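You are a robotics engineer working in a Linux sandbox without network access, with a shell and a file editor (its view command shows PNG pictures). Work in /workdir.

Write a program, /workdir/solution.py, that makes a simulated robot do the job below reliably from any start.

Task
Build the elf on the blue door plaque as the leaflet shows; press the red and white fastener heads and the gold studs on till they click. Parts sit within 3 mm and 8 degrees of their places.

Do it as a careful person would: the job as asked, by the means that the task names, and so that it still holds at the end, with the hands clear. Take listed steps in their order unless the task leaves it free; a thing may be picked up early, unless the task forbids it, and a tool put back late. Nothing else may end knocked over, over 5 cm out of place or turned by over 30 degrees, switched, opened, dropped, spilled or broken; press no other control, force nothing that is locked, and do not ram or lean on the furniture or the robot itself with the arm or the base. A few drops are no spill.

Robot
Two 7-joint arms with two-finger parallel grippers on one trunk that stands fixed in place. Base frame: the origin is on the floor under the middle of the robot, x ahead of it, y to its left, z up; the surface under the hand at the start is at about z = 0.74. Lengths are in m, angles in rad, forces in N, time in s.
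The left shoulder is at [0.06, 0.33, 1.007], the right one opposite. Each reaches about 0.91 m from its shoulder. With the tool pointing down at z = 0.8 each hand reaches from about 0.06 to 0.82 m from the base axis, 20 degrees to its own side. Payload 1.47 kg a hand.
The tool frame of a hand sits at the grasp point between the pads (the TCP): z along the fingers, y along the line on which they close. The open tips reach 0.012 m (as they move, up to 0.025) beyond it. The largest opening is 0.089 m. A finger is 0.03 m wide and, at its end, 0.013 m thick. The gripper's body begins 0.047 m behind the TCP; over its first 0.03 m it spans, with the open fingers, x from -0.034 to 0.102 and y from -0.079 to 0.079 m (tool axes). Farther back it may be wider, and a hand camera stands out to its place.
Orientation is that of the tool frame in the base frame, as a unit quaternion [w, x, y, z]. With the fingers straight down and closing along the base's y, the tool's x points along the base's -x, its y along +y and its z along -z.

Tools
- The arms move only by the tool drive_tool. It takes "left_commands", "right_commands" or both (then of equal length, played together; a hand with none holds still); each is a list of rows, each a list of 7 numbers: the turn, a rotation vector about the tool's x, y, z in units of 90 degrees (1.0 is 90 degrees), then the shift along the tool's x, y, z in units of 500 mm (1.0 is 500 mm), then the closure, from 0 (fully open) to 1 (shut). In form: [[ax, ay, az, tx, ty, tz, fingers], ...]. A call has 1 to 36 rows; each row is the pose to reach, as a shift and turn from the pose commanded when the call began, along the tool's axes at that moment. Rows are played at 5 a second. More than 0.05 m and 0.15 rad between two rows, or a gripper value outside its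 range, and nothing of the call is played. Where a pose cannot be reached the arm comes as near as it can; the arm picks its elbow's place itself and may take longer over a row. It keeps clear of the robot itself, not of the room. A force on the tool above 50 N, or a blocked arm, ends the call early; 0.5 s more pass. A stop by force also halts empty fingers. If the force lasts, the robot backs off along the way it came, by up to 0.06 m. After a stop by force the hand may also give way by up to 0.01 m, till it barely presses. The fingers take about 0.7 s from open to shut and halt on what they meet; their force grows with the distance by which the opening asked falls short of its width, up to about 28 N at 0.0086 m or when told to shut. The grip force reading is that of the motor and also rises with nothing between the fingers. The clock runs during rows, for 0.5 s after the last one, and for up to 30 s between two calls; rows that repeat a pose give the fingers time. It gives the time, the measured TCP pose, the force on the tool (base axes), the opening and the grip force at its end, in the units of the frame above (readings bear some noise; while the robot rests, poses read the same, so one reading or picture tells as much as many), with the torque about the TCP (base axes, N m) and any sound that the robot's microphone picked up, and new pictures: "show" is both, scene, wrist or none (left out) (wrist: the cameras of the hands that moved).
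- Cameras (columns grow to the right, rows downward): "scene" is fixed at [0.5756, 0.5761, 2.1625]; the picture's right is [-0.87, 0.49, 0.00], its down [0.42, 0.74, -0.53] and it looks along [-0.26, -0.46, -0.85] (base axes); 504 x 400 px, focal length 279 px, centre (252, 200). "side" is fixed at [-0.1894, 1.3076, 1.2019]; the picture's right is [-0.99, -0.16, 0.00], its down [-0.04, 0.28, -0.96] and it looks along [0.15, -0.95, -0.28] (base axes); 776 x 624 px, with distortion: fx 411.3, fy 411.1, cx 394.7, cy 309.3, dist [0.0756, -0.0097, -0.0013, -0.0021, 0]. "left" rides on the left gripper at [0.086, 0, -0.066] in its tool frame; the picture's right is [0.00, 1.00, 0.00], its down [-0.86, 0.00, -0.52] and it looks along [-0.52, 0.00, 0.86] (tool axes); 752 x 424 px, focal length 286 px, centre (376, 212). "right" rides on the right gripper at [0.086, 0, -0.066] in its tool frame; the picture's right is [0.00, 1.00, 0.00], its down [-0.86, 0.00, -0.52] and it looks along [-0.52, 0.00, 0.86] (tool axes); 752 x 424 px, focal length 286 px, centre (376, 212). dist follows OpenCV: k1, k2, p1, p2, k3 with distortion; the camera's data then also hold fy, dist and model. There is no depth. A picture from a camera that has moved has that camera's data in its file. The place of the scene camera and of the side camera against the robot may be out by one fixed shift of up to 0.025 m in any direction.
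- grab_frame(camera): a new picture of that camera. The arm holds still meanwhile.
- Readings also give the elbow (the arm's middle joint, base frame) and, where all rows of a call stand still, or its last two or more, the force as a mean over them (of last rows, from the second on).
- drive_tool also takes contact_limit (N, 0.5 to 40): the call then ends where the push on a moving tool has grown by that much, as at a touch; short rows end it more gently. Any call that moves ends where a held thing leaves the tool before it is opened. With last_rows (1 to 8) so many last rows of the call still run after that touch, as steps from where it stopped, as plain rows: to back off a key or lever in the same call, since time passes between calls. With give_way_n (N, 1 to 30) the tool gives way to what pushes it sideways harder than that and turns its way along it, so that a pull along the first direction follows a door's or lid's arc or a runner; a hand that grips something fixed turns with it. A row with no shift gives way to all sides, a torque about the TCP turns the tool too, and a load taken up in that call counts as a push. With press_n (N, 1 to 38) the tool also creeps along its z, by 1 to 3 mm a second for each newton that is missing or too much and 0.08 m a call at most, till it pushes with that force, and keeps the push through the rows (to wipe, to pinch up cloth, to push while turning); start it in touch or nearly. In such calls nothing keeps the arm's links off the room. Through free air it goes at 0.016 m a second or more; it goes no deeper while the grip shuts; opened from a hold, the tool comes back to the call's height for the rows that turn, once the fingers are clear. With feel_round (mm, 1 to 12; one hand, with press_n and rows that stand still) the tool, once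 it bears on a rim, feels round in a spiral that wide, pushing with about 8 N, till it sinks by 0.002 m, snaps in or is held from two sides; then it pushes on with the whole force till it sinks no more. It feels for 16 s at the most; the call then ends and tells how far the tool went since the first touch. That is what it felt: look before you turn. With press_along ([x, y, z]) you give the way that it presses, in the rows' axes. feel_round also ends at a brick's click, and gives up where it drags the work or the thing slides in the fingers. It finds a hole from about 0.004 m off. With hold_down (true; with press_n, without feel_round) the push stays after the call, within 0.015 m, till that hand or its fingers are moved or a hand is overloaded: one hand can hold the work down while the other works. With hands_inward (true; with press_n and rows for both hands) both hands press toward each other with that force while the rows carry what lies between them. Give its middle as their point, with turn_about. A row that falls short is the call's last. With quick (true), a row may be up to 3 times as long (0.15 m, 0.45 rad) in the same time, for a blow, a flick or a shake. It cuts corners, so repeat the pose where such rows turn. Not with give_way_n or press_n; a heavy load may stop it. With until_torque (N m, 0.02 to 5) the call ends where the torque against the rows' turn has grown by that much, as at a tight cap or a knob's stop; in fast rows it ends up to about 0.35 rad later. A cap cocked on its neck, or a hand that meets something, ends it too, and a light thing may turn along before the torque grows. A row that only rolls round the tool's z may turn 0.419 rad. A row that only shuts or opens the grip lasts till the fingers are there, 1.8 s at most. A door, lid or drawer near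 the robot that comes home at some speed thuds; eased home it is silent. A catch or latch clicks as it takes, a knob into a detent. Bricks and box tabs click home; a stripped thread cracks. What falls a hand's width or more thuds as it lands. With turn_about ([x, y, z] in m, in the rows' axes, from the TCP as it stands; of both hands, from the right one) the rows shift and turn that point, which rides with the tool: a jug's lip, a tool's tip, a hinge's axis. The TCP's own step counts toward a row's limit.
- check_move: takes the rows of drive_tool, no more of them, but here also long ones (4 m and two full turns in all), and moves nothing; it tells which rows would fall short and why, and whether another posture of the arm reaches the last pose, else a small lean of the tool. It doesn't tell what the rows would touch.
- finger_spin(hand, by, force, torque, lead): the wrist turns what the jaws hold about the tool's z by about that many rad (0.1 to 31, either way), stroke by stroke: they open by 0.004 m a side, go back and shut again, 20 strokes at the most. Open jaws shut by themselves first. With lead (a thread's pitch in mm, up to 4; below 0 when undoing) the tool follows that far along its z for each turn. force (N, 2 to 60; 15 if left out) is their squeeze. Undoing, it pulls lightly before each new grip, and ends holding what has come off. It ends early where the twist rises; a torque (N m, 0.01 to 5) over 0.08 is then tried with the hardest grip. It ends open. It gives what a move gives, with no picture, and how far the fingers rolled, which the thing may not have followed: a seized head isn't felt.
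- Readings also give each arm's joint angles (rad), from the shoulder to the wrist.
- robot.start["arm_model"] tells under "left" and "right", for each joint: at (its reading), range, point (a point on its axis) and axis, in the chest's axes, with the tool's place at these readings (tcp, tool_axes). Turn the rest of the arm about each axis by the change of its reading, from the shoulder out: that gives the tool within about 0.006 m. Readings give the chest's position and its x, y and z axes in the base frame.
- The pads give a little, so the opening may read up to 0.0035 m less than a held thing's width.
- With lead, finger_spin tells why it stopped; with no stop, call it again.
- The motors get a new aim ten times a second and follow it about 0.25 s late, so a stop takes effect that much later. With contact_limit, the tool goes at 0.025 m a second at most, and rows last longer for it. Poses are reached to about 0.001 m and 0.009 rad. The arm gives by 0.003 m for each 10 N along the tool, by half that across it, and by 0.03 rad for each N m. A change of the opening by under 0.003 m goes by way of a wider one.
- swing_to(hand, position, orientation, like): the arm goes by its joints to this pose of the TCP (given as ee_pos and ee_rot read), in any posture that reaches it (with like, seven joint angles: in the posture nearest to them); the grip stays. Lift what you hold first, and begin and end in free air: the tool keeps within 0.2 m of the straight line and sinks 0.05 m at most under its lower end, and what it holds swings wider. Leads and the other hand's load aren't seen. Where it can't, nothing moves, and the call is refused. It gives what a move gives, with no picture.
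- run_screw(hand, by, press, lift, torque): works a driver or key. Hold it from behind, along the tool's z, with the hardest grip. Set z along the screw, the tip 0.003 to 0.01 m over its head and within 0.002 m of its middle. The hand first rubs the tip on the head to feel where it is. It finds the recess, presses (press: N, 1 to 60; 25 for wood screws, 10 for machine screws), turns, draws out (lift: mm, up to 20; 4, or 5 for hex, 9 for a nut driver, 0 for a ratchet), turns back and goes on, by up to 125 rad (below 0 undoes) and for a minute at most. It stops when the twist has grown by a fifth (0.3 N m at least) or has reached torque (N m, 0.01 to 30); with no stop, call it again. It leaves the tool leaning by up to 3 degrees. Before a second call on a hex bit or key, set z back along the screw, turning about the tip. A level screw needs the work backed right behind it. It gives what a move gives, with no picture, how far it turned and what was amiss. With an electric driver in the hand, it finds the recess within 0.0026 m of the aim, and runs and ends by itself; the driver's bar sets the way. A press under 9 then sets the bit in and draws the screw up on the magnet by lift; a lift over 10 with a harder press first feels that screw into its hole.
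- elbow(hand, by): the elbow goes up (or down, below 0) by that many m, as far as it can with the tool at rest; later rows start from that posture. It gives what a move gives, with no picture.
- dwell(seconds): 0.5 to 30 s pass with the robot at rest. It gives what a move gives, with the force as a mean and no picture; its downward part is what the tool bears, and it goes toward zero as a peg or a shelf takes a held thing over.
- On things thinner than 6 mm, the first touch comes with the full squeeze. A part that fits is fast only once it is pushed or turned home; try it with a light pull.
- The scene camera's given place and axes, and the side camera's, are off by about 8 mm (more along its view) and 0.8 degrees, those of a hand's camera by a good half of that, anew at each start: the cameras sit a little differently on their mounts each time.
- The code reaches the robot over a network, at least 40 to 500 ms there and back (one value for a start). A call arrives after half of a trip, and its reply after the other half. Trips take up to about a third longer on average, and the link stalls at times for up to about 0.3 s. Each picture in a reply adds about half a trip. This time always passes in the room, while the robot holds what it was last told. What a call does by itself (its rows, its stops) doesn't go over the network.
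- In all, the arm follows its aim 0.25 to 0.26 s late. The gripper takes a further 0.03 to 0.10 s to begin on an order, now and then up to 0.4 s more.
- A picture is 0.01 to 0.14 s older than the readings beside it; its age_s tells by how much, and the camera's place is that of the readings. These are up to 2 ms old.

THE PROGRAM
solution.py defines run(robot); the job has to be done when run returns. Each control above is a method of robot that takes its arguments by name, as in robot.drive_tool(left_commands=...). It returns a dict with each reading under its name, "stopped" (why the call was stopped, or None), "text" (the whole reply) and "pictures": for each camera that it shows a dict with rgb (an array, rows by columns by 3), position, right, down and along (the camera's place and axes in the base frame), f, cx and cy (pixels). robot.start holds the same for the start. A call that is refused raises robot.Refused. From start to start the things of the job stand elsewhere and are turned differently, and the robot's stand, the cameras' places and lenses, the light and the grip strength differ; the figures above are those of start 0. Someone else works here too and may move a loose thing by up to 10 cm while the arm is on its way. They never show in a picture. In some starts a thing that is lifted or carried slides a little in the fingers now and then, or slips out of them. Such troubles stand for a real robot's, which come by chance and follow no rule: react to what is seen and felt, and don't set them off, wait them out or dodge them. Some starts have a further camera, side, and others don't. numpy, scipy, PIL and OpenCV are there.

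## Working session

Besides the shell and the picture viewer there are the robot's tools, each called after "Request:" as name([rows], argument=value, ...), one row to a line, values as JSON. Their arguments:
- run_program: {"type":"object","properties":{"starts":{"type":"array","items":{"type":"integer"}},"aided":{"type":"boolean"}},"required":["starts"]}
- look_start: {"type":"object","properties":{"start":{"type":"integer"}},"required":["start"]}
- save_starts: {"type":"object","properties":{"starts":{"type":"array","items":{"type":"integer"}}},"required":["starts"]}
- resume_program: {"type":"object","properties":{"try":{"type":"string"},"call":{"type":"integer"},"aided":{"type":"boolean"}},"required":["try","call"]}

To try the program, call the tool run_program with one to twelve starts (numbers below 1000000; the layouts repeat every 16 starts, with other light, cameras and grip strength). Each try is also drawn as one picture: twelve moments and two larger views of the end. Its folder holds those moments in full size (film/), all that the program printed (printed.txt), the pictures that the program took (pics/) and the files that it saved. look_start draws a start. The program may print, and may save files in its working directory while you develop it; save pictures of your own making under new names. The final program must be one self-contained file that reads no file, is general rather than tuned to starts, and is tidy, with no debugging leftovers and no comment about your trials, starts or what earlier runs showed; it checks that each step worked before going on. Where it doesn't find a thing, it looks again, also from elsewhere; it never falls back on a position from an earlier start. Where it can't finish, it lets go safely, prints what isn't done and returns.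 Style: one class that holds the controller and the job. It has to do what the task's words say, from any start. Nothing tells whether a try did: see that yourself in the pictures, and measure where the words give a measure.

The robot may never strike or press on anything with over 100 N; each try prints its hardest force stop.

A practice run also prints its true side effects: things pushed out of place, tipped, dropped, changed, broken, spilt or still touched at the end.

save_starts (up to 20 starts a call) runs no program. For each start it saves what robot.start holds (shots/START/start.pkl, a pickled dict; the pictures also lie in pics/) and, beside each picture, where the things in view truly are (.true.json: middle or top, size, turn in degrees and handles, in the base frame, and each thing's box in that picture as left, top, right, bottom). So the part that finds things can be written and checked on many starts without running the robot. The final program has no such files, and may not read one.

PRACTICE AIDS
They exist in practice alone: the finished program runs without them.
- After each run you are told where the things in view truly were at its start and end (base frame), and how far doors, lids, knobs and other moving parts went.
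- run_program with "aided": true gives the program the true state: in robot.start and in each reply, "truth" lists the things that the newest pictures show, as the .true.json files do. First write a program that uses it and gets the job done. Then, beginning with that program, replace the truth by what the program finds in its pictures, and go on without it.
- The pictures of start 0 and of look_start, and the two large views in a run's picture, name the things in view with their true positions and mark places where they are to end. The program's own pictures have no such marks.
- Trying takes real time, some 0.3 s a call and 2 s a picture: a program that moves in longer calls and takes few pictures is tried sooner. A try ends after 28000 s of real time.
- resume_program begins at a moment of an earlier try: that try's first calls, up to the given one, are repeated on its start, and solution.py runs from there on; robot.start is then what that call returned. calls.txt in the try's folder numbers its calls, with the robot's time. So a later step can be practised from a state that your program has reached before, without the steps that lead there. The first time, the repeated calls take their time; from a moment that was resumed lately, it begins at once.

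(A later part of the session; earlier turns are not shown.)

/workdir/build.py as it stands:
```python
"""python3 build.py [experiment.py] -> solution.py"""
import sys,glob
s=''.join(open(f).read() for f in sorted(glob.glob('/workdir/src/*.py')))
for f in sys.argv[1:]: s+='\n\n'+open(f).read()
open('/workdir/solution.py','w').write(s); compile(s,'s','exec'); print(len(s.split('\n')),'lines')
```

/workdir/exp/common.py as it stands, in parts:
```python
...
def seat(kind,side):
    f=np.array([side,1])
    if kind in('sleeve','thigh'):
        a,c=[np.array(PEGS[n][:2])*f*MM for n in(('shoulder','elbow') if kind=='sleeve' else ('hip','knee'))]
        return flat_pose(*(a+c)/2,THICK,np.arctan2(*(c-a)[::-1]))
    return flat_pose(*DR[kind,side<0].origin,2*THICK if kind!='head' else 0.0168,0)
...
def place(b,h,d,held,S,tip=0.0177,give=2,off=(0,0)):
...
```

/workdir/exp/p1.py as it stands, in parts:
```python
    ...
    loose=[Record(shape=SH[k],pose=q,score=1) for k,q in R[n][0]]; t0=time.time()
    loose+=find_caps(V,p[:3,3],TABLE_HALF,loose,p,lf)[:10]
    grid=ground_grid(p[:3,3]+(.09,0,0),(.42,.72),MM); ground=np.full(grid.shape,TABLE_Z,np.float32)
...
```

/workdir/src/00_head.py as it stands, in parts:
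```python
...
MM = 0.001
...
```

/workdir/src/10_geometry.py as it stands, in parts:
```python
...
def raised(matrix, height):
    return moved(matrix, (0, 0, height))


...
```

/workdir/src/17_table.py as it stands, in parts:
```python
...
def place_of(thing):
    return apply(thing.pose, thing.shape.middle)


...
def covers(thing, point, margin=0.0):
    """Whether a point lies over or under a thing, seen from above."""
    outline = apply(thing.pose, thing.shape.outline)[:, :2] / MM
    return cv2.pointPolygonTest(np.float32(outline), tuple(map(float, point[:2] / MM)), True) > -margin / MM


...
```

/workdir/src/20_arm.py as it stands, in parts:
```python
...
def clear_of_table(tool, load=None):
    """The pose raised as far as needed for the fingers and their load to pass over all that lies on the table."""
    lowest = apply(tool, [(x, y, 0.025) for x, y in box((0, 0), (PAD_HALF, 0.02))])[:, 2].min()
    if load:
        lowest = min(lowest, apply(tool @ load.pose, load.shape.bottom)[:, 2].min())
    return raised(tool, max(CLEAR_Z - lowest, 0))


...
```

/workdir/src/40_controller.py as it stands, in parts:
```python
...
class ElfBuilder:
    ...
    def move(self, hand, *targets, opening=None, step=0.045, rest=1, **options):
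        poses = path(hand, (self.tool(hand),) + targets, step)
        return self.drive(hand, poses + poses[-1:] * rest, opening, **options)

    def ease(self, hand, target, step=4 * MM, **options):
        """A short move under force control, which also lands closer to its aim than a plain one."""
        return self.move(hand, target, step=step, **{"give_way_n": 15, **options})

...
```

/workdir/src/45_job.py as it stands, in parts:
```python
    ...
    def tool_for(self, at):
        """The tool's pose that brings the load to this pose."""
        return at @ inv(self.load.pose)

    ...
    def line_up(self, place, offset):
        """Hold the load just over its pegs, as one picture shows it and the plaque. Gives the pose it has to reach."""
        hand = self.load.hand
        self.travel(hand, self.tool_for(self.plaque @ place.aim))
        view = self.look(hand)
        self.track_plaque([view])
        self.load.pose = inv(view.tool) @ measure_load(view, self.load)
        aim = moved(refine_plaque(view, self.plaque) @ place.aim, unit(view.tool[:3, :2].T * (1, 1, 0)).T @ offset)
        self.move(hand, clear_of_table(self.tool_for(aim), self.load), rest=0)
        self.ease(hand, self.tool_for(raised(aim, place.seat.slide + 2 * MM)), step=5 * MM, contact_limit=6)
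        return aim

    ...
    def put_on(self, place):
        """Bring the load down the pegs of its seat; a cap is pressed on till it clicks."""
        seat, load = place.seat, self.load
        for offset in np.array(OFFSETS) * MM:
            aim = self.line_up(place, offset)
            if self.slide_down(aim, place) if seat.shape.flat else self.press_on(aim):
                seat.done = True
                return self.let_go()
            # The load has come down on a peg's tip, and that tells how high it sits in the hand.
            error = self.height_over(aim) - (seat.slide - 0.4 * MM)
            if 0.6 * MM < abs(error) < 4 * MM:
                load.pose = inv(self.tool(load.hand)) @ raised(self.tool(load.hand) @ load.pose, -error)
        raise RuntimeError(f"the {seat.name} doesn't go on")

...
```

```bash
cd /workdir && python3 - <<'E'
def sub(f,a,b):
    s=open(f).read(); assert s.count(a)==1,(f,a,s.count(a)); open(f,'w').write(s.replace(a,b))
sub('src/40_controller.py','''    def ease(self, hand, target, step=4 * MM, **options):''','''    def ease(self, hand, *targets, step, **options):''')
sub('src/40_controller.py','''return self.move(hand, target, step=step, **{"give_way_n"''','''return self.move(hand, *targets, step=step, **{"give_way_n"''')
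sub('src/45_job.py','''        self.move(hand, clear_of_table(self.tool_for(aim), self.load), rest=0)
        self.ease(hand, self.tool_for(raised(aim, place.seat.slide + 2 * MM)), step=5 * MM, contact_limit=6)
''','''        over = self.tool_for(raised(aim, place.seat.slide + 2 * MM))
        self.ease(hand, clear_of_table(over, self.load), over, step=5 * MM, contact_limit=6)
''')
sub('exp/p1.py',"TABLE_HALF,loose,p,lf)","TABLE_HALF,loose,[],p,lf)")
E
python3 build.py exp/dbg.py; (T=560 ./py exp/p1.py 16 17 18 19 20 21 22 > /tmp/p1a.txt 2>&1 &) ; T=560 ./py exp/p1.py 23 24 25 26 27 28 29 30 > /tmp/p1b.txt 2>&1; sleep 5; cat /tmp/p1a.txt /tmp/p1b.txt
```

```text
2041 lines
16 th l2.4, th l2.6, sl r1.8, sl r2.8, tu r0.5, bo r1.9, ha l5.6, bo l2.0, ha l3.3, go r1.6, re l1.1, re r1.0, re r2.0, wh r1.6, wh r0.8, re l1.4, wh r2.0, go r2.4, wh r1.1, he l1.9 31s
17 th l1.2, th l2.3, sl l0.9, sl l1.6, tu r0.6, ha l2.8, ha r2.9, bo r1.8, bo l2.9, re r1.0, re r1.4, wh r1.5, wh r0.9, re r1.4, wh r1.6, re r1.8, go r1.2, go r1.0, wh l1.1, he l0.9 23s
18 th l1.1, sl r2.0, th l2.7, sl l3.5, tu r0.5, bo r3.6, bo r2.5, ha l2.4, ha r2.2, re r0.6, re r2.2, wh r1.2, re r1.6, re r3.4, wh r1.1, wh r1.3, wh l1.3, go r1.5, go r0.8, he l0.5 26s
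19 th l1.0, th l2.3, sl r0.6, sl l6.1, tu r0.6, bo r2.3, bo r1.6, ha l2.7, MISSING, wh r1.1, re r0.1, wh r1.1, wh r1.6, wh r1.3, re r1.0, re r1.8, go r1.2, re r1.2, go r1.1, he l1.1 34s
20 sl l3.0, th l2.2, th l1.0, sl r1.0, tu r0.3, bo l0.9, bo r2.6, ha l3.8, ha r3.6, wh r1.0, re r0.1, re r0.3, re r2.0, re r3.1, wh l1.4, wh r1.9, go r0.6, go l0.9, wh r1.5, he l10.3*(24s) 56s
21 sl l1.6, sl l1.6, th l0.8, th l1.0, tu r0.4, ha l2.2, bo l1.3, bo r2.0, ha l3.3, re r0.3, go r0.6, go r0.7, re l0.7, wh r1.4, re l0.6, re r1.2, wh r1.3, wh r1.4, wh r1.7, he l9.0*(18s) 44s
23 th l1.7, sl r0.7, th l1.1, sl l2.2, tu r2.0, ha r3.2, bo l1.7, ha l3.1, bo r3.0, re r0.5, re r1.1, re r0.1, re r0.5, wh r1.4, wh r1.4, go r1.5, wh r1.6, go r0.9, wh r0.4, he l1.0 31s
24 sl l0.8, sl l0.8, th l1.1, th l5.6*(2s), tu l1.0, bo l3.5, bo r2.6, ha l1.6, ha r3.1, re r3.1, re r3.1, re r4.2, wh l1.5, re r5.0, go l2.7, go l5.3, wh r0.4, wh r1.6, wh l2.7, he l2.8 27s
25 th l2.0, sl r1.4, th l2.1, sl l1.0, tu r0.8, bo l2.3, bo r2.8, ha l3.7, ha l3.0, re l1.3, re r1.2, re r1.3, re r1.6, go l1.8, wh l1.2, go l2.3, wh r0.8, wh r1.6, wh l0.9, he l1.3 25s
26 th l0.6, th l1.1, sl l4.1, sl r2.3, tu r1.3, bo l1.3, ha l3.1, bo r1.9, ha l2.3, wh r1.1, re r2.0, wh r2.1, wh r3.1, re l3.4, re l0.9, go r0.8, go r0.8, re l1.1, wh l0.4, he l1.6 32s
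27 th l0.9, sl l2.9, th l1.6, sl r1.6, tu r0.4, bo r1.5, bo l1.5, ha r2.6, ha l2.8, re r1.4, re r1.2, go r0.4, wh r1.3, wh r1.6, re r0.9, go r1.1, wh r1.7, wh r1.5, re r1.0, he l0.4 30s
28 sl l0.9, th l1.3, th l1.9, sl l3.2, tu r9.5*(5s), ha l2.6, bo l1.0, ha r4.3, bo r2.1, re r1.1, go r0.1, re l4.4, go r3.8, re l3.5, re l2.7, wh l0.8, wh r1.6, wh l0.9, wh l0.9, he l2.1 34s
29 th l2.1, th l2.5, sl r1.4, sl l0.6, tu r1.3, ha r3.5, bo l2.9, bo r2.0, ha l3.9, re r1.0, go r0.7, wh r1.1, re r1.3, re l0.7, go r1.4, wh r1.7, re r3.1, wh r1.3, wh r0.8, he l3.8 25s
INF white fastener head [ -3.73 -78.89  11.  ] 0.63803625 ['white fastener head at the left knee']
30 sl r1.4, th r2.5, th l2.2, sl l2.7, tu r0.5, bo l1.1, ha l3.1, ha l2.8, bo r1.8, re r1.9, re r0.9, wh r1.6, re r2.1, re r2.1, go r1.5, wh r0.3, go r1.6, wh r1.7, wh linf, he l0.5 23s
```

```bash
cd /workdir && python3 - <<'E'
def sub(f,a,b):
    s=open(f).read(); assert s.count(a)==1,(f,a,s.count(a)); open(f,'w').write(s.replace(a,b))
sub('src/45_job.py','''                seat.done = True
''','''                seat.done, filled = True, Record(shape=seat.shape, pose=aim)
                self.loose = [thing for thing in self.loose if not covers(filled, place_of(thing))]
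''')
E
python3 build.py exp/dbg.py
```

```text
2042 lines
```

Request:
run_program(starts=[48,50,51,52,53,63], aided=true)

```text
start 48: the program ran to its end; ended at 924 s after 511 calls; force stops 0; side effects: none; picture: runs/015_start48/film.png
truly, at the start (base frame, m): door plaque middle [0.552, 0.025, 0.756], turned -90.0 degrees; elf hand middle [0.39, -0.24, 0.749], turned -3.0 degrees; elf boot middle [0.688, -0.406, 0.749], turned 49.0 degrees; elf hand middle [0.528, 0.512, 0.748], turned -119.0 degrees; elf boot middle [0.553, 0.242, 0.753], turned -108.0 degrees; elf sleeve middle [0.416, -0.376, 0.749], turned 162.0 degrees; elf sleeve middle [0.768, 0.02, 0.743], turned -87.0 degrees; elf thigh middle [0.393, 0.332, 0.743], turned 69.0 degrees; elf thigh middle [0.429, 0.458, 0.752], turned -58.0 degrees; elf tunic middle [0.619, -0.233, 0.763], turned -177.0 degrees; elf head middle [0.739, 0.386, 0.757], turned 100.0 degrees; fastener head middle [0.443, -0.328, 0.751], turned 47.0 degrees; fastener head middle [0.36, -0.135, 0.745], turned -31.0 degrees; fastener head middle [0.55, -0.149, 0.751], turned -105.0 degrees; fastener head middle [0.424, -0.123, 0.745], turned 28.0 degrees; fastener head middle [0.454, -0.28, 0.751], turned 144.0 degrees
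truly, at the end (base frame, m): door plaque middle [0.552, 0.025, 0.756], turned -90.0 degrees; elf hand middle [0.537, -0.058, 0.762], turned -90.0 degrees; elf boot middle [0.434, -0.021, 0.762], turned -90.0 degrees; elf hand middle [0.537, 0.108, 0.762], turned -90.0 degrees; elf boot middle [0.435, 0.07, 0.762], turned -90.0 degrees; elf sleeve middle [0.571, -0.025, 0.757], turned 70.0 degrees; elf sleeve middle [0.572, 0.074, 0.757], turned -71.0 degrees; elf thigh middle [0.485, 0.052, 0.757], turned -16.0 degrees; elf thigh middle [0.484, -0.003, 0.757], turned -164.0 degrees; elf tunic middle [0.54, 0.025, 0.767], turned -90.0 degrees; elf head middle [0.643, 0.033, 0.774], turned -90.0 degrees; fastener head middle [0.502, 0.047, 0.771], turned 66.0 degrees; fastener head middle [0.578, -0.006, 0.771], turned -39.0 degrees; fastener head middle [0.502, 0.002, 0.771], turned 141.0 degrees; fastener head middle [0.578, 0.056, 0.771], turned 45.0 degrees; fastener head middle [0.468, 0.057, 0.771], turned 39.0 degrees
Trouble: the fingers have no proper hold of the sleeve.
Trouble: the hand doesn't come up.
The elf is built.

start 50: the program ran to its end; ended at 1040 s after 543 calls; force stops 0; side effects: none; picture: runs/015_start50/film.png
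truly, at the start (base frame, m): door plaque middle [0.656, 0.02, 0.756], turned -91.0 degrees; elf hand middle [0.655, -0.436, 0.747], turned 110.0 degrees; elf boot middle [0.793, -0.226, 0.749], turned 120.0 degrees; elf hand middle [0.59, 0.388, 0.758], turned -146.0 degrees; elf boot middle [0.541, 0.205, 0.754], turned 77.0 degrees; elf sleeve middle [0.477, -0.354, 0.747], turned -17.0 degrees; elf sleeve middle [0.852, 0.319, 0.743], turned -107.0 degrees; elf thigh middle [0.56, 0.494, 0.743], turned 162.0 degrees; elf thigh middle [0.45, 0.412, 0.744], turned 34.0 degrees; elf tunic middle [0.647, -0.186, 0.763], turned 6.0 degrees; elf head middle [0.709, 0.395, 0.764], turned -78.0 degrees; fastener head middle [0.91, -0.317, 0.745], turned -163.0 degrees; fastener head middle [0.785, -0.22, 0.751], turned -162.0 degrees; fastener head middle [0.49, -0.398, 0.751], turned 9.0 degrees; fastener head middle [0.532, -0.438, 0.745], turned 54.0 degrees; fastener head middle [0.5, -0.145, 0.751], turned -61.0 degrees
truly, at the end (base frame, m): door plaque middle [0.655, 0.02, 0.756], turned -91.0 degrees; elf hand middle [0.639, -0.063, 0.762], turned -90.0 degrees; elf boot middle [0.537, -0.024, 0.762], turned -90.0 degrees; elf hand middle [0.641, 0.102, 0.762], turned -91.0 degrees; elf boot middle [0.539, 0.067, 0.762], turned -91.0 degrees; elf sleeve middle [0.675, -0.03, 0.757], turned -111.0 degrees; elf sleeve middle [0.677, 0.069, 0.757], turned -71.0 degrees; elf thigh middle [0.589, 0.048, 0.757], turned 163.0 degrees; elf thigh middle [0.588, -0.007, 0.757], turned -165.0 degrees; elf tunic middle [0.644, 0.02, 0.767], turned -91.0 degrees; elf head middle [0.747, 0.027, 0.774], turned -90.0 degrees; fastener head middle [0.681, -0.012, 0.771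], turned -51.0 degrees; fastener head middle [0.606, 0.043, 0.771], turned -5.0 degrees; fastener head middle [0.606, -0.002, 0.771], turned 106.0 degrees; fastener head middle [0.682, 0.05, 0.771], turned -135.0 degrees; fastener head middle [0.67, 0.087, 0.771], turned 50.0 degrees
Trouble: the fingers have no proper hold of the red fastener head.
The elf is built.

start 51: the program ran to its end; ended at 1097 s after 632 calls; force stops 0; side effects: none; picture: runs/015_start51/film.png
truly, at the start (base frame, m): door plaque middle [0.609, -0.074, 0.756], turned -89.0 degrees; elf hand middle [0.421, -0.419, 0.746], turned 134.0 degrees; elf boot middle [0.726, -0.517, 0.749], turned 10.0 degrees; elf hand middle [0.693, 0.326, 0.754], turned -140.0 degrees; elf boot middle [0.537, 0.139, 0.753], turned 93.0 degrees; elf sleeve middle [0.581, -0.362, 0.749], turned 119.0 degrees; elf sleeve middle [0.78, 0.195, 0.754], turned 82.0 degrees; elf thigh middle [0.484, 0.256, 0.747], turned -25.0 degrees; elf thigh middle [0.611, 0.427, 0.743], turned -116.0 degrees; elf tunic middle [0.747, -0.342, 0.758], turned 29.0 degrees; elf head middle [0.828, 0.306, 0.757], turned -7.0 degrees; fastener head middle [0.409, -0.341, 0.745], turned 135.0 degrees; fastener head middle [0.462, -0.316, 0.751], turned 40.0 degrees; fastener head middle [0.586, -0.225, 0.748], turned 154.0 degrees; fastener head middle [0.631, -0.56, 0.745], turned 158.0 degrees; fastener head middle [0.825, -0.411, 0.745], turned -166.0 degrees
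truly, at the end (base frame, m): door plaque middle [0.608, -0.074, 0.756], turned -89.0 degrees; elf hand middle [0.594, -0.156, 0.762], turned -89.0 degrees; elf boot middle [0.491, -0.12, 0.762], turned -89.0 degrees; elf hand middle [0.592, 0.009, 0.762], turned -89.0 degrees; elf boot middle [0.49, -0.03, 0.762], turned -89.0 degrees; elf sleeve middle [0.627, -0.024, 0.757], turned -70.0 degrees; elf sleeve middle [0.629, -0.123, 0.757], turned 71.0 degrees; elf thigh middle [0.541, -0.102, 0.757], turned 16.0 degrees; elf thigh middle [0.54, -0.047, 0.757], turned 164.0 degrees; elf tunic middle [0.596, -0.074, 0.767], turned -89.0 degrees; elf head middle [0.7, -0.064, 0.774], turned -88.0 degrees; fastener head middle [0.635, -0.104, 0.771], turned 144.0 degrees; fastener head middle [0.558, -0.052, 0.771], turned -118.0 degrees; fastener head middle [0.559, -0.097, 0.771], turned 24.0 degrees; fastener head middle [0.524, -0.107, 0.771], turned -94.0 degrees; fastener head middle [0.622, -0.141, 0.771], turned -54.0 degrees
solution.py:1893: UserWarning: Gimbal lock detected. Setting third angle to zero since it is not possible to uniquely determine all angles.
  move = self.plan(thing, seats)
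Trouble: there is no way to take the red fastener head to its seat.
Trouble: there is no way to take the red fastener head to its seat.
Trouble: there is no way to take the red fastener head to its seat.
Trouble: there is no way to take the red fastener head to its seat.
Trouble: no red fastener head is to be seen.
Trouble: there is no way to take the red fastener head to its seat.
Trouble: the red fastener head at the right hip doesn't go on.
The elf is built.

start 52: the program ran to its end; ended at 926 s after 514 calls; force stops 0; side effects: none; picture: runs/015_start52/film.png
truly, at the start (base frame, m): door plaque middle [0.654, 0.035, 0.756], turned -88.0 degrees; elf hand middle [0.525, -0.341, 0.749], turned 68.0 degrees; elf boot middle [0.768, -0.437, 0.747], turned -30.0 degrees; elf hand middle [0.605, 0.52, 0.746], turned 178.0 degrees; elf boot middle [0.654, 0.28, 0.758], turned -68.0 degrees; elf sleeve middle [0.637, -0.396, 0.754], turned -28.0 degrees; elf sleeve middle [0.761, 0.259, 0.754], turned -62.0 degrees; elf thigh middle [0.53, 0.3, 0.758], turned 102.0 degrees; elf thigh middle [0.499, 0.395, 0.751], turned 172.0 degrees; elf tunic middle [0.725, -0.227, 0.763], turned -103.0 degrees; elf head middle [0.811, 0.373, 0.758], turned 91.0 degrees; fastener head middle [0.587, -0.467, 0.745], turned -124.0 degrees; fastener head middle [0.655, -0.256, 0.751], turned 112.0 degrees; fastener head middle [0.587, -0.264, 0.751], turned -84.0 degrees; fastener head middle [0.646, -0.463, 0.745], turned 65.0 degrees; fastener head middle [0.851, -0.143, 0.745], turned -141.0 degrees
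truly, at the end (base frame, m): door plaque middle [0.654, 0.035, 0.756], turned -88.0 degrees; elf hand middle [0.642, -0.048, 0.762], turned -89.0 degrees; elf boot middle [0.539, -0.014, 0.762], turned -88.0 degrees; elf hand middle [0.636, 0.117, 0.762], turned -88.0 degrees; elf boot middle [0.535, 0.076, 0.762], turned -88.0 degrees; elf sleeve middle [0.676, -0.013, 0.757], turned 72.0 degrees; elf sleeve middle [0.672, 0.085, 0.757], turned -69.0 degrees; elf thigh middle [0.588, 0.005, 0.757], turned 19.0 degrees; elf thigh middle [0.586, 0.06, 0.757], turned 166.0 degrees; elf tunic middle [0.642, 0.035, 0.767], turned -88.0 degrees; elf head middle [0.746, 0.046, 0.774], turned -88.0 degrees; fastener head middle [0.604, 0.056, 0.771], turned 32.0 degrees; fastener head middle [0.682, 0.005, 0.771], turned -95.0 degrees; fastener head middle [0.68, 0.067, 0.771], turned -107.0 degrees; fastener head middle [0.606, 0.011, 0.771], turned -117.0 degrees; fastener head middle [0.665, 0.103, 0.771], turned -25.0 degrees
Trouble: the sleeve slipped out of the fingers.
Trouble: the white fastener head isn't where it was.
The elf is built.

start 53: the program ran to its end; ended at 1237 s after 583 calls; force stops 0; side effects: none; picture: runs/015_start53/film.png
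truly, at the start (base frame, m): door plaque middle [0.602, 0.075, 0.756], turned -90.0 degrees; elf hand middle [0.437, -0.166, 0.748], turned -12.0 degrees; elf boot middle [0.735, -0.314, 0.756], turned -137.0 degrees; elf hand middle [0.589, 0.448, 0.758], turned 111.0 degrees; elf boot middle [0.623, 0.348, 0.758], turned -68.0 degrees; elf sleeve middle [0.556, -0.254, 0.749], turned 69.0 degrees; elf sleeve middle [0.732, 0.355, 0.756], turned -180.0 degrees; elf thigh middle [0.519, 0.356, 0.757], turned -172.0 degrees; elf thigh middle [0.484, 0.441, 0.749], turned 28.0 degrees; elf tunic middle [0.583, -0.132, 0.762], turned 175.0 degrees; elf head middle [0.788, 0.507, 0.757], turned 139.0 degrees; fastener head middle [0.645, -0.311, 0.751], turned 0.0 degrees; fastener head middle [0.408, -0.078, 0.745], turned 67.0 degrees; fastener head middle [0.414, -0.011, 0.745], turned 17.0 degrees; fastener head middle [0.751, -0.407, 0.745], turned 91.0 degrees; fastener head middle [0.539, -0.337, 0.751], turned 126.0 degrees
truly, at the end (base frame, m): door plaque middle [0.601, 0.069, 0.756], turned -88.0 degrees; elf hand middle [0.588, -0.013, 0.762], turned -89.0 degrees; elf boot middle [0.484, 0.021, 0.762], turned -89.0 degrees; elf hand middle [0.583, 0.152, 0.762], turned -88.0 degrees; elf boot middle [0.482, 0.112, 0.762], turned -88.0 degrees; elf sleeve middle [0.62, 0.119, 0.757], turned 111.0 degrees; elf sleeve middle [0.622, 0.021, 0.757], turned 72.0 degrees; elf thigh middle [0.535, 0.04, 0.757], turned -162.0 degrees; elf thigh middle [0.533, 0.096, 0.757], turned -15.0 degrees; elf tunic middle [0.59, 0.069, 0.767], turned -89.0 degrees; elf head middle [0.692, 0.08, 0.774], turned -87.0 degrees; fastener head middle [0.551, 0.091,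 0.771], turned -23.0 degrees; fastener head middle [0.552, 0.046, 0.771], turned -63.0 degrees; fastener head middle [0.626, 0.101, 0.771], turned 128.0 degrees; fastener head middle [0.628, 0.039, 0.771], turned -173.0 degrees; fastener head middle [0.516, 0.1, 0.771], turned 12.0 degrees
Trouble: the fingers have no proper hold of the sleeve.
Trouble: the boot slipped out of the fingers.
The elf is built.

start 63: the program ran to its end; ended at 1841 s after 916 calls; force stops 0; side effects: none; picture: runs/015_start63/film.png
truly, at the start (base frame, m): door plaque middle [0.724, 0.115, 0.756], turned 92.0 degrees; elf hand middle [0.536, -0.221, 0.748], turned -40.0 degrees; elf boot middle [0.848, -0.343, 0.746], turned -98.0 degrees; elf hand middle [0.678, 0.621, 0.746], turned 45.0 degrees; elf boot middle [0.613, 0.332, 0.754], turned 8.0 degrees; elf sleeve middle [0.633, -0.326, 0.747], turned -159.0 degrees; elf sleeve middle [0.727, 0.362, 0.758], turned 39.0 degrees; elf thigh middle [0.586, 0.482, 0.754], turned -114.0 degrees; elf thigh middle [0.665, 0.485, 0.755], turned 156.0 degrees; elf tunic middle [0.79, -0.111, 0.763], turned -94.0 degrees; elf head middle [0.897, 0.527, 0.757], turned 18.0 degrees; fastener head middle [0.749, -0.349, 0.745], turned 138.0 degrees; fastener head middle [0.513, -0.175, 0.745], turned -178.0 degrees; fastener head middle [0.625, -0.265, 0.751], turned -165.0 degrees; fastener head middle [0.695, -0.194, 0.751], turned -123.0 degrees; fastener head middle [0.716, -0.235, 0.751], turned 172.0 degrees
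truly, at the end (base frame, m): door plaque middle [0.724, 0.115, 0.756], turned 92.0 degrees; elf hand middle [0.737, 0.198, 0.762], turned 91.0 degrees; elf boot middle [0.84, 0.163, 0.762], turned 91.0 degrees; elf hand middle [0.741, 0.032, 0.762], turned 92.0 degrees; elf boot middle [0.843, 0.073, 0.762], turned 92.0 degrees; elf sleeve middle [0.706, 0.065, 0.757], turned -68.0 degrees; elf sleeve middle [0.703, 0.164, 0.757], turned -108.0 degrees; elf thigh middle [0.79, 0.144, 0.757], turned -163.0 degrees; elf thigh middle [0.792, 0.089, 0.757], turned -14.0 degrees; elf tunic middle [0.736, 0.115, 0.767], turned 92.0 degrees; elf head middle [0.897, 0.527, 0.757], turned 18.0 degrees; cow catcher middle [0.587, -0.61, 0.753], turned -84.0 degrees; coal bunker middle [0.585, -0.705, 0.755], turned -95.0 degrees; cab roof middle [0.695, -0.575, 0.75], turned -94.0 degrees; engine cab middle [0.695, -0.685, 0.775], turned -85.0 degrees; parts board middle [0.732, 0.449, 0.747], turned -89.0 degrees
Trouble: the fingers have no proper hold of the thigh.
The left hand doesn't sit as it should.
Trouble: no hand (mirrored) is to be seen.
Trouble: the red fastener head slipped out of the fingers.
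Trouble: there is no way to take the head to its seat.
Trouble: there is no way to take the head to its seat.
Trouble: there is no way to take the head to its seat.
Trouble: there is no way to take the head to its seat.
Trouble: no head is to be seen.
Trouble: there is no way to take the head to its seat.
Trouble: there is no way to take the head to its seat.
Trouble: there is no way to take the head to its seat.
Trouble: there is no way to take the head to its seat.
Trouble: no head is to be seen.
Trouble: there is no way to take the head to its seat.
Trouble: there is no way to take the head to its seat.
Trouble: there is no way to take the head to its seat.
Trouble: there is no way to take the head to its seat.
Not done: head.
```

```bash
cd /workdir && ls runs | tail -12 && wc -l src/*.py
```

```text
013_start40
013_start43
013_start47
014_start0
014_start1
014_start4
015_start48
015_start50
015_start51
015_start52
015_start53
015_start63
    79 src/00_head.py
   129 src/05_data.py
   431 src/10_geometry.py
   169 src/15_caps.py
   287 src/17_table.py
   129 src/20_arm.py
   262 src/25_plan.py
   184 src/40_controller.py
   302 src/45_job.py
     4 src/50_run.py
  1976 total
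```

```bash
cd /workdir && cat src/00_head.py src/45_job.py src/50_run.py
```

```text
"""Build the elf on the door plaque, in the leaflet's order.

Lengths are in m and angles in rad unless a comment says otherwise. Poses are 4x4 matrices. The plaque's frame has its
origin in the middle of the plaque's face, y toward the elf's head and z up. A flat part's frame lies in its printed
face.
"""
from itertools import chain, product
from types import SimpleNamespace as Record

import cv2
import numpy as np
from scipy.optimize import least_squares
from scipy.spatial import cKDTree
from scipy.spatial.transform import Rotation

MM = 0.001
DEG = np.pi / 180

# The robot.
SIDE = {"left": 1, "right": -1}
OTHER = {"left": "right", "right": "left"}
DOWN = np.diag([-1.0, 1.0, -1.0])
FULL_OPENING = 0.089
PAD_HALF = 0.015
FINGER_THICK = 0.013
FINGER_GAP = 3.5 * MM
ARM_GIVE = 0.3 * MM  # for each newton along the tool
CAMERA_PLACE = np.array([0.086, 0.0, -0.066])
CAMERA_SLANT = 31 * DEG
SHOULDER = np.array([0.06, 0.33, 1.007])
REACH = 0.635
PARKING = np.array([0.46, 0.5, 0.98])
SWING_Z = 0.9
EASY_JOINTS = np.array([1.7, 2.0, 1.6, 3.05, 2.2, 2.9, 2.95])

# The kit.
TABLE_Z = 0.740
BOARD_Z = TABLE_Z + 6 * MM
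FOAM_Z = TABLE_Z + 15 * MM
PLAQUE_Z = TABLE_Z + 14 * MM
PLAQUE_HALF = np.array([0.125, 0.165])
PLAQUE_BLUE = np.array([105, 122, 159])
PLAQUE_SEARCH = ((0.62, 0.03), (0.72, 0.03), (0.5, 0.03), (0.62, 0.18), (0.62, -0.15))
LEAFLET_HALF = 0.215
LEAFLET_LEAN = 30 * DEG
CLEAR_Z = PLAQUE_Z + 35 * MM
SURVEY_SPOTS = ((0.12, 0.22), (0.12, 0.44), (-0.11, 0.44), (-0.11, 0.22))
TABLE_HALF = np.array([0.3, 0.56])
THICK = 5.5 * MM
HOLE_RADIUS = 2.75 * MM
PEG_RADIUS = 2.4 * MM
CAP_RADIUS = 7 * MM
CAP_HEIGHT = 11 * MM
CAP_SOCKET = 6.2 * MM

# Where a thing is tried on its pegs, one after the other: mm along the tool's x and y.
OFFSETS = ((0, 0), (0, 0), (1.4, 0), (-1.4, 0), (0, 1.2), (0, -1.2))

# Pegs on the plaque's +x side, in mm: x, y and the height of the tip.
PEGS = {"shoulder": (31.0, 26.4, 17.7), "elbow": (67.65, 13.3, 17.7), "wrist": (80.4, -7.35, 13.0),
        "hip": (22.5, -49.15, 17.7), "knee": (32.6, -83.8, 17.7), "ankle": (38.2, -138.8, 17.7)}
EYE_PEGS = ((-14.25, 64.6, 19.0), (9.85, 64.6, 19.0))

# Spacers on the plaque, in mm: the radius of those round a peg, and the middle, half sizes and height of the head's.
SPACERS = {"wrist": 9.5, "ankle": 12.5}
HEAD_SPACER = ((-3.5, 97.5), (20.0, 40.0), 11.3)

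# Holes of the flat parts, in mm.
HOLES = {"sleeve": ((-19.45, 0), (19.45, 0)), "thigh": ((-18.05, 0), (18.05, 0)),
         "hand": ((67.55, 13.45), (80.55, -7.6)), "boot": ((32.6, -83.75), (38.2, -138.85)),
         "tunic": ((-31, 26.4), (31, 26.4), (-22.5, -49.15), (22.5, -49.15)), "head": ((-14.25, 64.6), (9.85, 64.6))}

# Raised knobs, in mm: middle, half sizes and height.
KNOBS = {"tunic": ((0.0, -32.3), (9.0, 7.0), 10.5), "head": ((-1.4, 53.6), (6.0, 6.0), 12.5)}

PAINT = {"card": (225, 222, 220), "green": (112, 174, 100), "pine": (64, 120, 100), "red": (218, 68, 38),
         "skin": (230, 190, 160), "orange": (240, 155, 50), "tan": (185, 152, 92), "black": (42, 42, 44),
         "hole": (55, 52, 50)}


    # ------------------------------------------------------------ keeping track of the things

    def open_seats(self):
        return [seat for seat in chain(*self.steps) if not seat.done]

    def seated(self):
        return [Record(shape=seat.shape, pose=self.plaque @ seat.pose) for seat in chain(*self.steps) if seat.done]

    def relief(self, without=None):
        things = self.seated() + [thing for thing in self.loose if thing is not without]
        return make_relief(self.grid, self.ground, self.plaque, self.leaflet, things)

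    def survey(self):
        """Set up both hands' cameras and map the table."""
        views = [self.view_from(hand, self.robot.start["pictures"][hand]) for hand in SIDE]
        for hand in SIDE:
            self.raise_elbow(hand)
        self.plaque, views = self.find_plaque(views), []
        for hand in SIDE:
            views += self.calibrate(hand)
            views += [self.look_at(hand, self.plaque[:3, 3] + (x, SIDE[hand] * y, 0), 0.28) for x, y in SURVEY_SPOTS]
        self.last_place = self.plaque[:3, 3]
        self.leaflet = find_leaflet(views, self.plaque)
        self.grid = ground_grid(self.last_place + (0.09, 0, 0), (0.42, 0.72), MM)
        self.ground = np.full(self.grid.shape, TABLE_Z, np.float32)
        for board in find_boards(views, self.plaque):
            fill(self.ground, cells(self.grid, board), BOARD_Z)
        self.update(views, self.last_place + (0.03, 0, 0), TABLE_HALF)
        return True

    def update(self, views, middle, half):
        """Take what these pictures show for all that lies loose in a stretch of the table."""
        def within(thing):
            place = place_of(thing)
            return (abs(place - middle)[:2] < half).all() and any(sees(view, place) for view in views)

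        seated, others = self.seated(), [thing for thing in self.loose if thing.shape.flat and not within(thing)]
        parts = [fit for thing in self.loose if thing.shape.flat and within(thing) and (fit := confirm(views, thing))]
        wanted = [seat.shape for seat in self.open_seats() if seat.shape.flat]
        for part in parts:
            wanted = without_one(wanted, part.shape)
        parts += find_parts(views, wanted, middle, half, seated + others + parts)
        caps = find_caps(views, middle, half + 0.012, others + parts, seated, self.plaque, self.leaflet)
        self.loose = [thing for thing in self.loose if not within(thing)
                      and (thing.shape.flat or all(distance(thing, cap) > 0.011 for cap in caps))] + parts + caps
        patch = ground_grid(self.grid.xy[cell_index(self.grid, middle)], half, MM)
        foam, shown = find_foam(views, patch, seated + others + parts + caps)
        index = cell_index(self.grid, patch.xy[shown])
        self.ground[index] = np.where(self.ground[index] > TABLE_Z + MM, np.where(foam[shown], FOAM_Z, BOARD_Z), TABLE_Z)

    def misses(self, thing):
        """How often the fingers have failed to take a thing where it lies."""
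        return sum(np.linalg.norm(failure.place - place_of(thing)) < 0.012 for failure in self.failures)

    def candidates(self, seats):
        """The loose things that could go on these seats; of each shape only the surest, as many as are needed."""
        things = sorted((thing for thing in self.loose if self.misses(thing) < 4),
                        key=lambda thing: 0.15 * self.misses(thing) - thing.score)
        return [thing for number, thing in enumerate(things)
                if count_of(thing.shape, things[:number]) < count_of(thing.shape, seats)]

    def look_round(self, place, turn=0.0):
        views = self.look_closely(nearer_hand(place), place, 0.24, turn)
        self.track_plaque(views)
        self.update(views, place, 0.13)

    def search(self, seats):
        """Look over the table, each time from other sides, till something for these seats turns up."""
        turn = (0.0, 0.8, -0.8)[self.searches % 3]
        self.searches += 1
        spots = [self.plaque[:3, 3] + (x, y, 0) for x in (-0.11, 0.11) for y in (-0.42, -0.21, 0, 0.21, 0.42)]
        for spot in [self.last_place] + sorted(spots, key=lambda spot: np.linalg.norm(spot - self.last_place)):
            self.look_round(spot, turn)
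            if self.candidates(seats):
                return
        self.failures.clear()
        raise RuntimeError(f"no {seats[0].shape.name} is to be seen")

    def inspect(self, hand, thing):
        """Look closely at a loose thing and at what lies round it."""
        self.last_place = place_of(thing)
        views = self.look_closely(hand, self.last_place, 0.21 if thing.shape.flat and thing.shape.knob else 0.16)
        self.update(views, self.last_place, 0.1)
        near = [other for other in self.loose if other.shape is thing.shape and distance(other, thing) < 0.02]
        nearest = min(near, key=lambda other: distance(other, thing), default=thing)
        found = confirm(views, nearest, self.relief(nearest))
        self.loose = [other for other in self.loose if other is not nearest]
        if not found:
            raise RuntimeError(f"the {thing.shape.name} isn't where it was")
        found.views, found.score = views, max(found.score, nearest.score)
        self.loose = [other for other in self.loose if distance(other, found) > 8 * MM] + [found]
        return found

    # ------------------------------------------------------------ handling one thing

    def load_of(self, hand):
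        return self.load if self.load and self.load.hand == hand else None

    def check_load(self, hand):
        load = self.load_of(hand)
        if load and self.width(hand) < 0.5 * load.width:
            self.load, self.last_place = None, np.r_[self.tool(hand)[:2, 3], PLAQUE_Z]
            raise RuntimeError(f"the {load.shape.name} slipped out of the fingers")

    def tool_for(self, at):
        """The tool's pose that brings the load to this pose."""
        return at @ inv(self.load.pose)

    def reach_down(self, hand, thing, move):
        """Bring the open fingers down on both sides of a thing. Gives the thing's pose and the way back up."""
        self.park(OTHER[hand])
        self.travel(hand, raised(move.source @ move.grip, 0.055), move.width + 2 * FINGER_GAP)
        source = last_check(self.look(hand), thing, move.source)
        if source is None:
            raise RuntimeError(f"the {thing.shape.name} has moved")
        target = source @ move.grip
        up = unit((0, 0, 1) - target[:3, 1] * target[2, 1])
        if self.ease(hand, moved(target, 0.012 * up), step=0.01, contact_limit=4, rest=0):
            self.ease(hand, target, step=2.5 * MM, contact_limit=3)
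        if self.tool(hand)[2, 3] - target[2, 3] > min(move.overlap - 1.8 * MM, 2.5 * MM):
            raise RuntimeError(f"the fingers don't get down beside the {thing.shape.name}")
        return source, up

    def pick_up(self, thing, move):
        hand, shape = move.hand, thing.shape
        self.failures.append(Record(place=place_of(thing), tool=move.source @ move.grip))
        source, up = self.reach_down(hand, thing, move)
        # A light squeeze comes first, so that fingers which miss the thing's sides don't wedge themselves over it.
        for opening in (move.width - (5 if shape.flat else 3) * MM, 0):
            self.set_opening(hand, opening)
            if abs(self.width(hand) - move.width) > (3.5 if shape.flat else 1.4) * MM:
                self.set_opening(hand, max(self.width(hand), move.width) + 2 * FINGER_GAP)
                raise RuntimeError(f"the fingers have no proper hold of the {shape.name}")
        held = inv(self.tool(hand)) @ source
        held[1, 3] = inv(move.grip)[1, 3]
        self.load = Record(hand=hand, shape=shape, pose=held, width=self.width(hand), source=source)
        if not self.move(hand, moved(self.tool(hand), 0.012 * up), step=4 * MM, rest=0, contact_limit=10):
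            self.let_go()
            raise RuntimeError(f"the {shape.name} doesn't come up")
        self.loose = [other for other in self.loose if other is not thing]
        self.rise(hand)
        self.check_load(hand)
        self.failures.pop()

    def let_go(self):
        hand, self.load = self.load.hand, None
        self.set_opening(hand, self.width(hand) + 2 * FINGER_GAP)
        self.rise(hand)

    def lay_down(self, at):
        """Lay the load down loose; gives it as a loose thing."""
        hand, load = self.load.hand, self.load
        self.travel(hand, self.tool_for(at))
        if self.ease(hand, self.tool_for(raised(at, 8 * MM)), step=0.01, contact_limit=4, rest=0):
            self.ease(hand, self.tool_for(at), step=2.5 * MM, contact_limit=3)
        self.check_load(hand)
        self.loose.append(Record(shape=load.shape, pose=self.tool(hand) @ load.pose, score=1.0))
        self.let_go()
        return self.loose[-1]

    def line_up(self, place, offset):
        """Hold the load just over its pegs, as one picture shows it and the plaque. Gives the pose it has to reach."""
        hand = self.load.hand
        self.travel(hand, self.tool_for(self.plaque @ place.aim))
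        view = self.look(hand)
        self.track_plaque([view])
        self.load.pose = inv(view.tool) @ measure_load(view, self.load)
        aim = moved(refine_plaque(view, self.plaque) @ place.aim, unit(view.tool[:3, :2].T * (1, 1, 0)).T @ offset)
        over = self.tool_for(raised(aim, place.seat.slide + 2 * MM))
        self.ease(hand, clear_of_table(over, self.load), over, step=5 * MM, contact_limit=6)
        return aim

    def height_over(self, aim):
        self.check_load(self.load.hand)
        return (self.tool(self.load.hand) @ self.load.pose)[2, 3] - aim[2, 3]

    def slide_down(self, aim, place):
        self.ease(self.load.hand, self.tool_for(raised(aim, place.lift)), step=2 * MM, contact_limit=6, give_way_n=2)
        return self.height_over(aim) < min(place.seat.slide - 2.5 * MM, 6.3 * MM)

    def press_on(self, aim):
        hand = self.load.hand
        for limit in (6, 12):
            deeper = raised(self.tool(hand), -self.height_over(aim) - limit * ARM_GIVE - MM)
            self.ease(hand, deeper, step=MM, contact_limit=limit, give_way_n=1)
            if "snap" in self.reply["text"]:
                return True
            if self.height_over(aim) > CAP_SOCKET - 2 * MM:
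                break
        return False

    def put_on(self, place):
        """Bring the load down the pegs of its seat; a cap is pressed on till it clicks."""
        seat, load = place.seat, self.load
        for offset in np.array(OFFSETS) * MM:
            aim = self.line_up(place, offset)
            if self.slide_down(aim, place) if seat.shape.flat else self.press_on(aim):
                seat.done, filled = True, Record(shape=seat.shape, pose=aim)
                self.loose = [thing for thing in self.loose if not covers(filled, place_of(thing))]
                return self.let_go()
            # The load has come down on a peg's tip, and that tells how high it sits in the hand.
            error = self.height_over(aim) - (seat.slide - 0.4 * MM)
            if 0.6 * MM < abs(error) < 4 * MM:
                load.pose = inv(self.tool(load.hand)) @ raised(self.tool(load.hand) @ load.pose, -error)
        raise RuntimeError(f"the {seat.name} doesn't go on")

    def plan(self, thing, seats, most=3):
        goals = seat_places(self.plaque, [seat for seat in seats if seat.shape is thing.shape])
        return plan_move(self.relief(thing), thing, goals, self.failures, most)

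    def fit_one(self, seats):
        """Bring the thing that is easiest to take onto one of these seats, with regrips where they are needed."""
        if not self.candidates(seats):
            self.search(seats)
        # What has fallen onto the plaque comes first, since it may be in the others' way.
        move, thing = min(((self.plan(thing, seats, 0), thing) for thing in self.candidates(seats)),
                          key=lambda option: min(option[0].cost, 9) + 3 * self.misses(option[1])
                          - 10 * on_plaque(self.plaque, place_of(option[1])))
        hand = move.hand if move.cost < np.inf else nearer_hand(place_of(thing))
        for _ in range(6):
            thing = self.inspect(hand, thing)
            move = self.plan(thing, seats)
            if move.cost == np.inf:
                self.failures.append(Record(place=place_of(thing), tool=np.eye(4)))
                raise RuntimeError(f"there is no way to take the {thing.shape.name} to its seat")
            self.pick_up(thing, move)
            if move.place.seat:
                return self.put_on(move.place)
            thing, hand = self.lay_down(move.place.pose), move.hand
        raise RuntimeError(f"the {thing.shape.name} doesn't come to lie as it should")

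    def recover(self):
        """After trouble: lay down what is still held, get clear, and look at the place anew."""
        if self.load:
            load, relief = self.load, self.relief()
            places = [place for rest in rests_for(relief, load.shape, False) for place in rest.down]
            costs, which = hold_costs(relief, bundle([(inv(load.pose), load.width, 0, 0)]), places)
            side = list(SIDE).index(load.hand)
            self.lay_down(places[which[side, 0]].pose if costs[side, 0] < np.inf else load.source)
        else:
            for hand in SIDE:
                self.rise(hand)
            self.look_round(self.last_place)

    # ------------------------------------------------------------ the job

    def check_seats(self, seats):
        """See whether the flat parts sit on these seats; those that don't, seen from two sides, count as open again."""
        doubted = [seat for seat in seats if seat.shape.flat]
        for turn in (0.0, 0.7):
            if not doubted:
                return
            middle = apply(self.plaque, np.mean([apply(seat.pose, seat.shape.middle) for seat in doubted], 0))
            views = self.look_closely(nearer_hand(middle), middle, 0.23, turn)
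            self.track_plaque(views)
            plaque = refine_plaque(views[0], self.plaque)
            doubted = [seat for seat in doubted if not sits(views, seat.shape, plaque @ seat.pose)]
        for seat in doubted:
            print(f"The {seat.name} doesn't sit as it should.")
            seat.done = False
        self.update(views, middle, 0.16)

    def advance(self, seats):
        """Fill one more of the seats of a step. Tells whether all are filled and have been found to be."""
        if not all(seat.done for seat in seats):
            self.fit_one([seat for seat in seats if not seat.done])
        if all(seat.done for seat in seats):
            self.check_seats(seats)
        return all(seat.done for seat in seats)

    def clear_hands(self):
        if self.load:
            self.recover()
        for hand in SIDE:
            self.park(hand)
        return True

    def persist(self, task, tries, *arguments):
        """Repeat a task till it tells of success, and recover from trouble in between. Tells whether it succeeded."""
        troubled = False
        for _ in range(tries):
            try:
                if troubled and self.grid:
                    self.recover()
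                troubled = False
                if task(*arguments):
                    return True
            except (RuntimeError, self.robot.Refused) as trouble:
                print(f"Trouble: {trouble}.")
                troubled = True
        return False

    def build(self):
        if self.persist(self.survey, 3):
            for seats in self.steps:
                if not self.persist(self.advance, 2 * len(seats) + 12, seats):
                    break
        if not self.persist(self.clear_hands, 3):
            print("The hands aren't clear.")
        missing = [seat.name for seat in self.open_seats()]
        print(f"Not done: {', '.join(missing)}." if missing else "The elf is built.")


def run(robot):
    ElfBuilder(robot).build()
```

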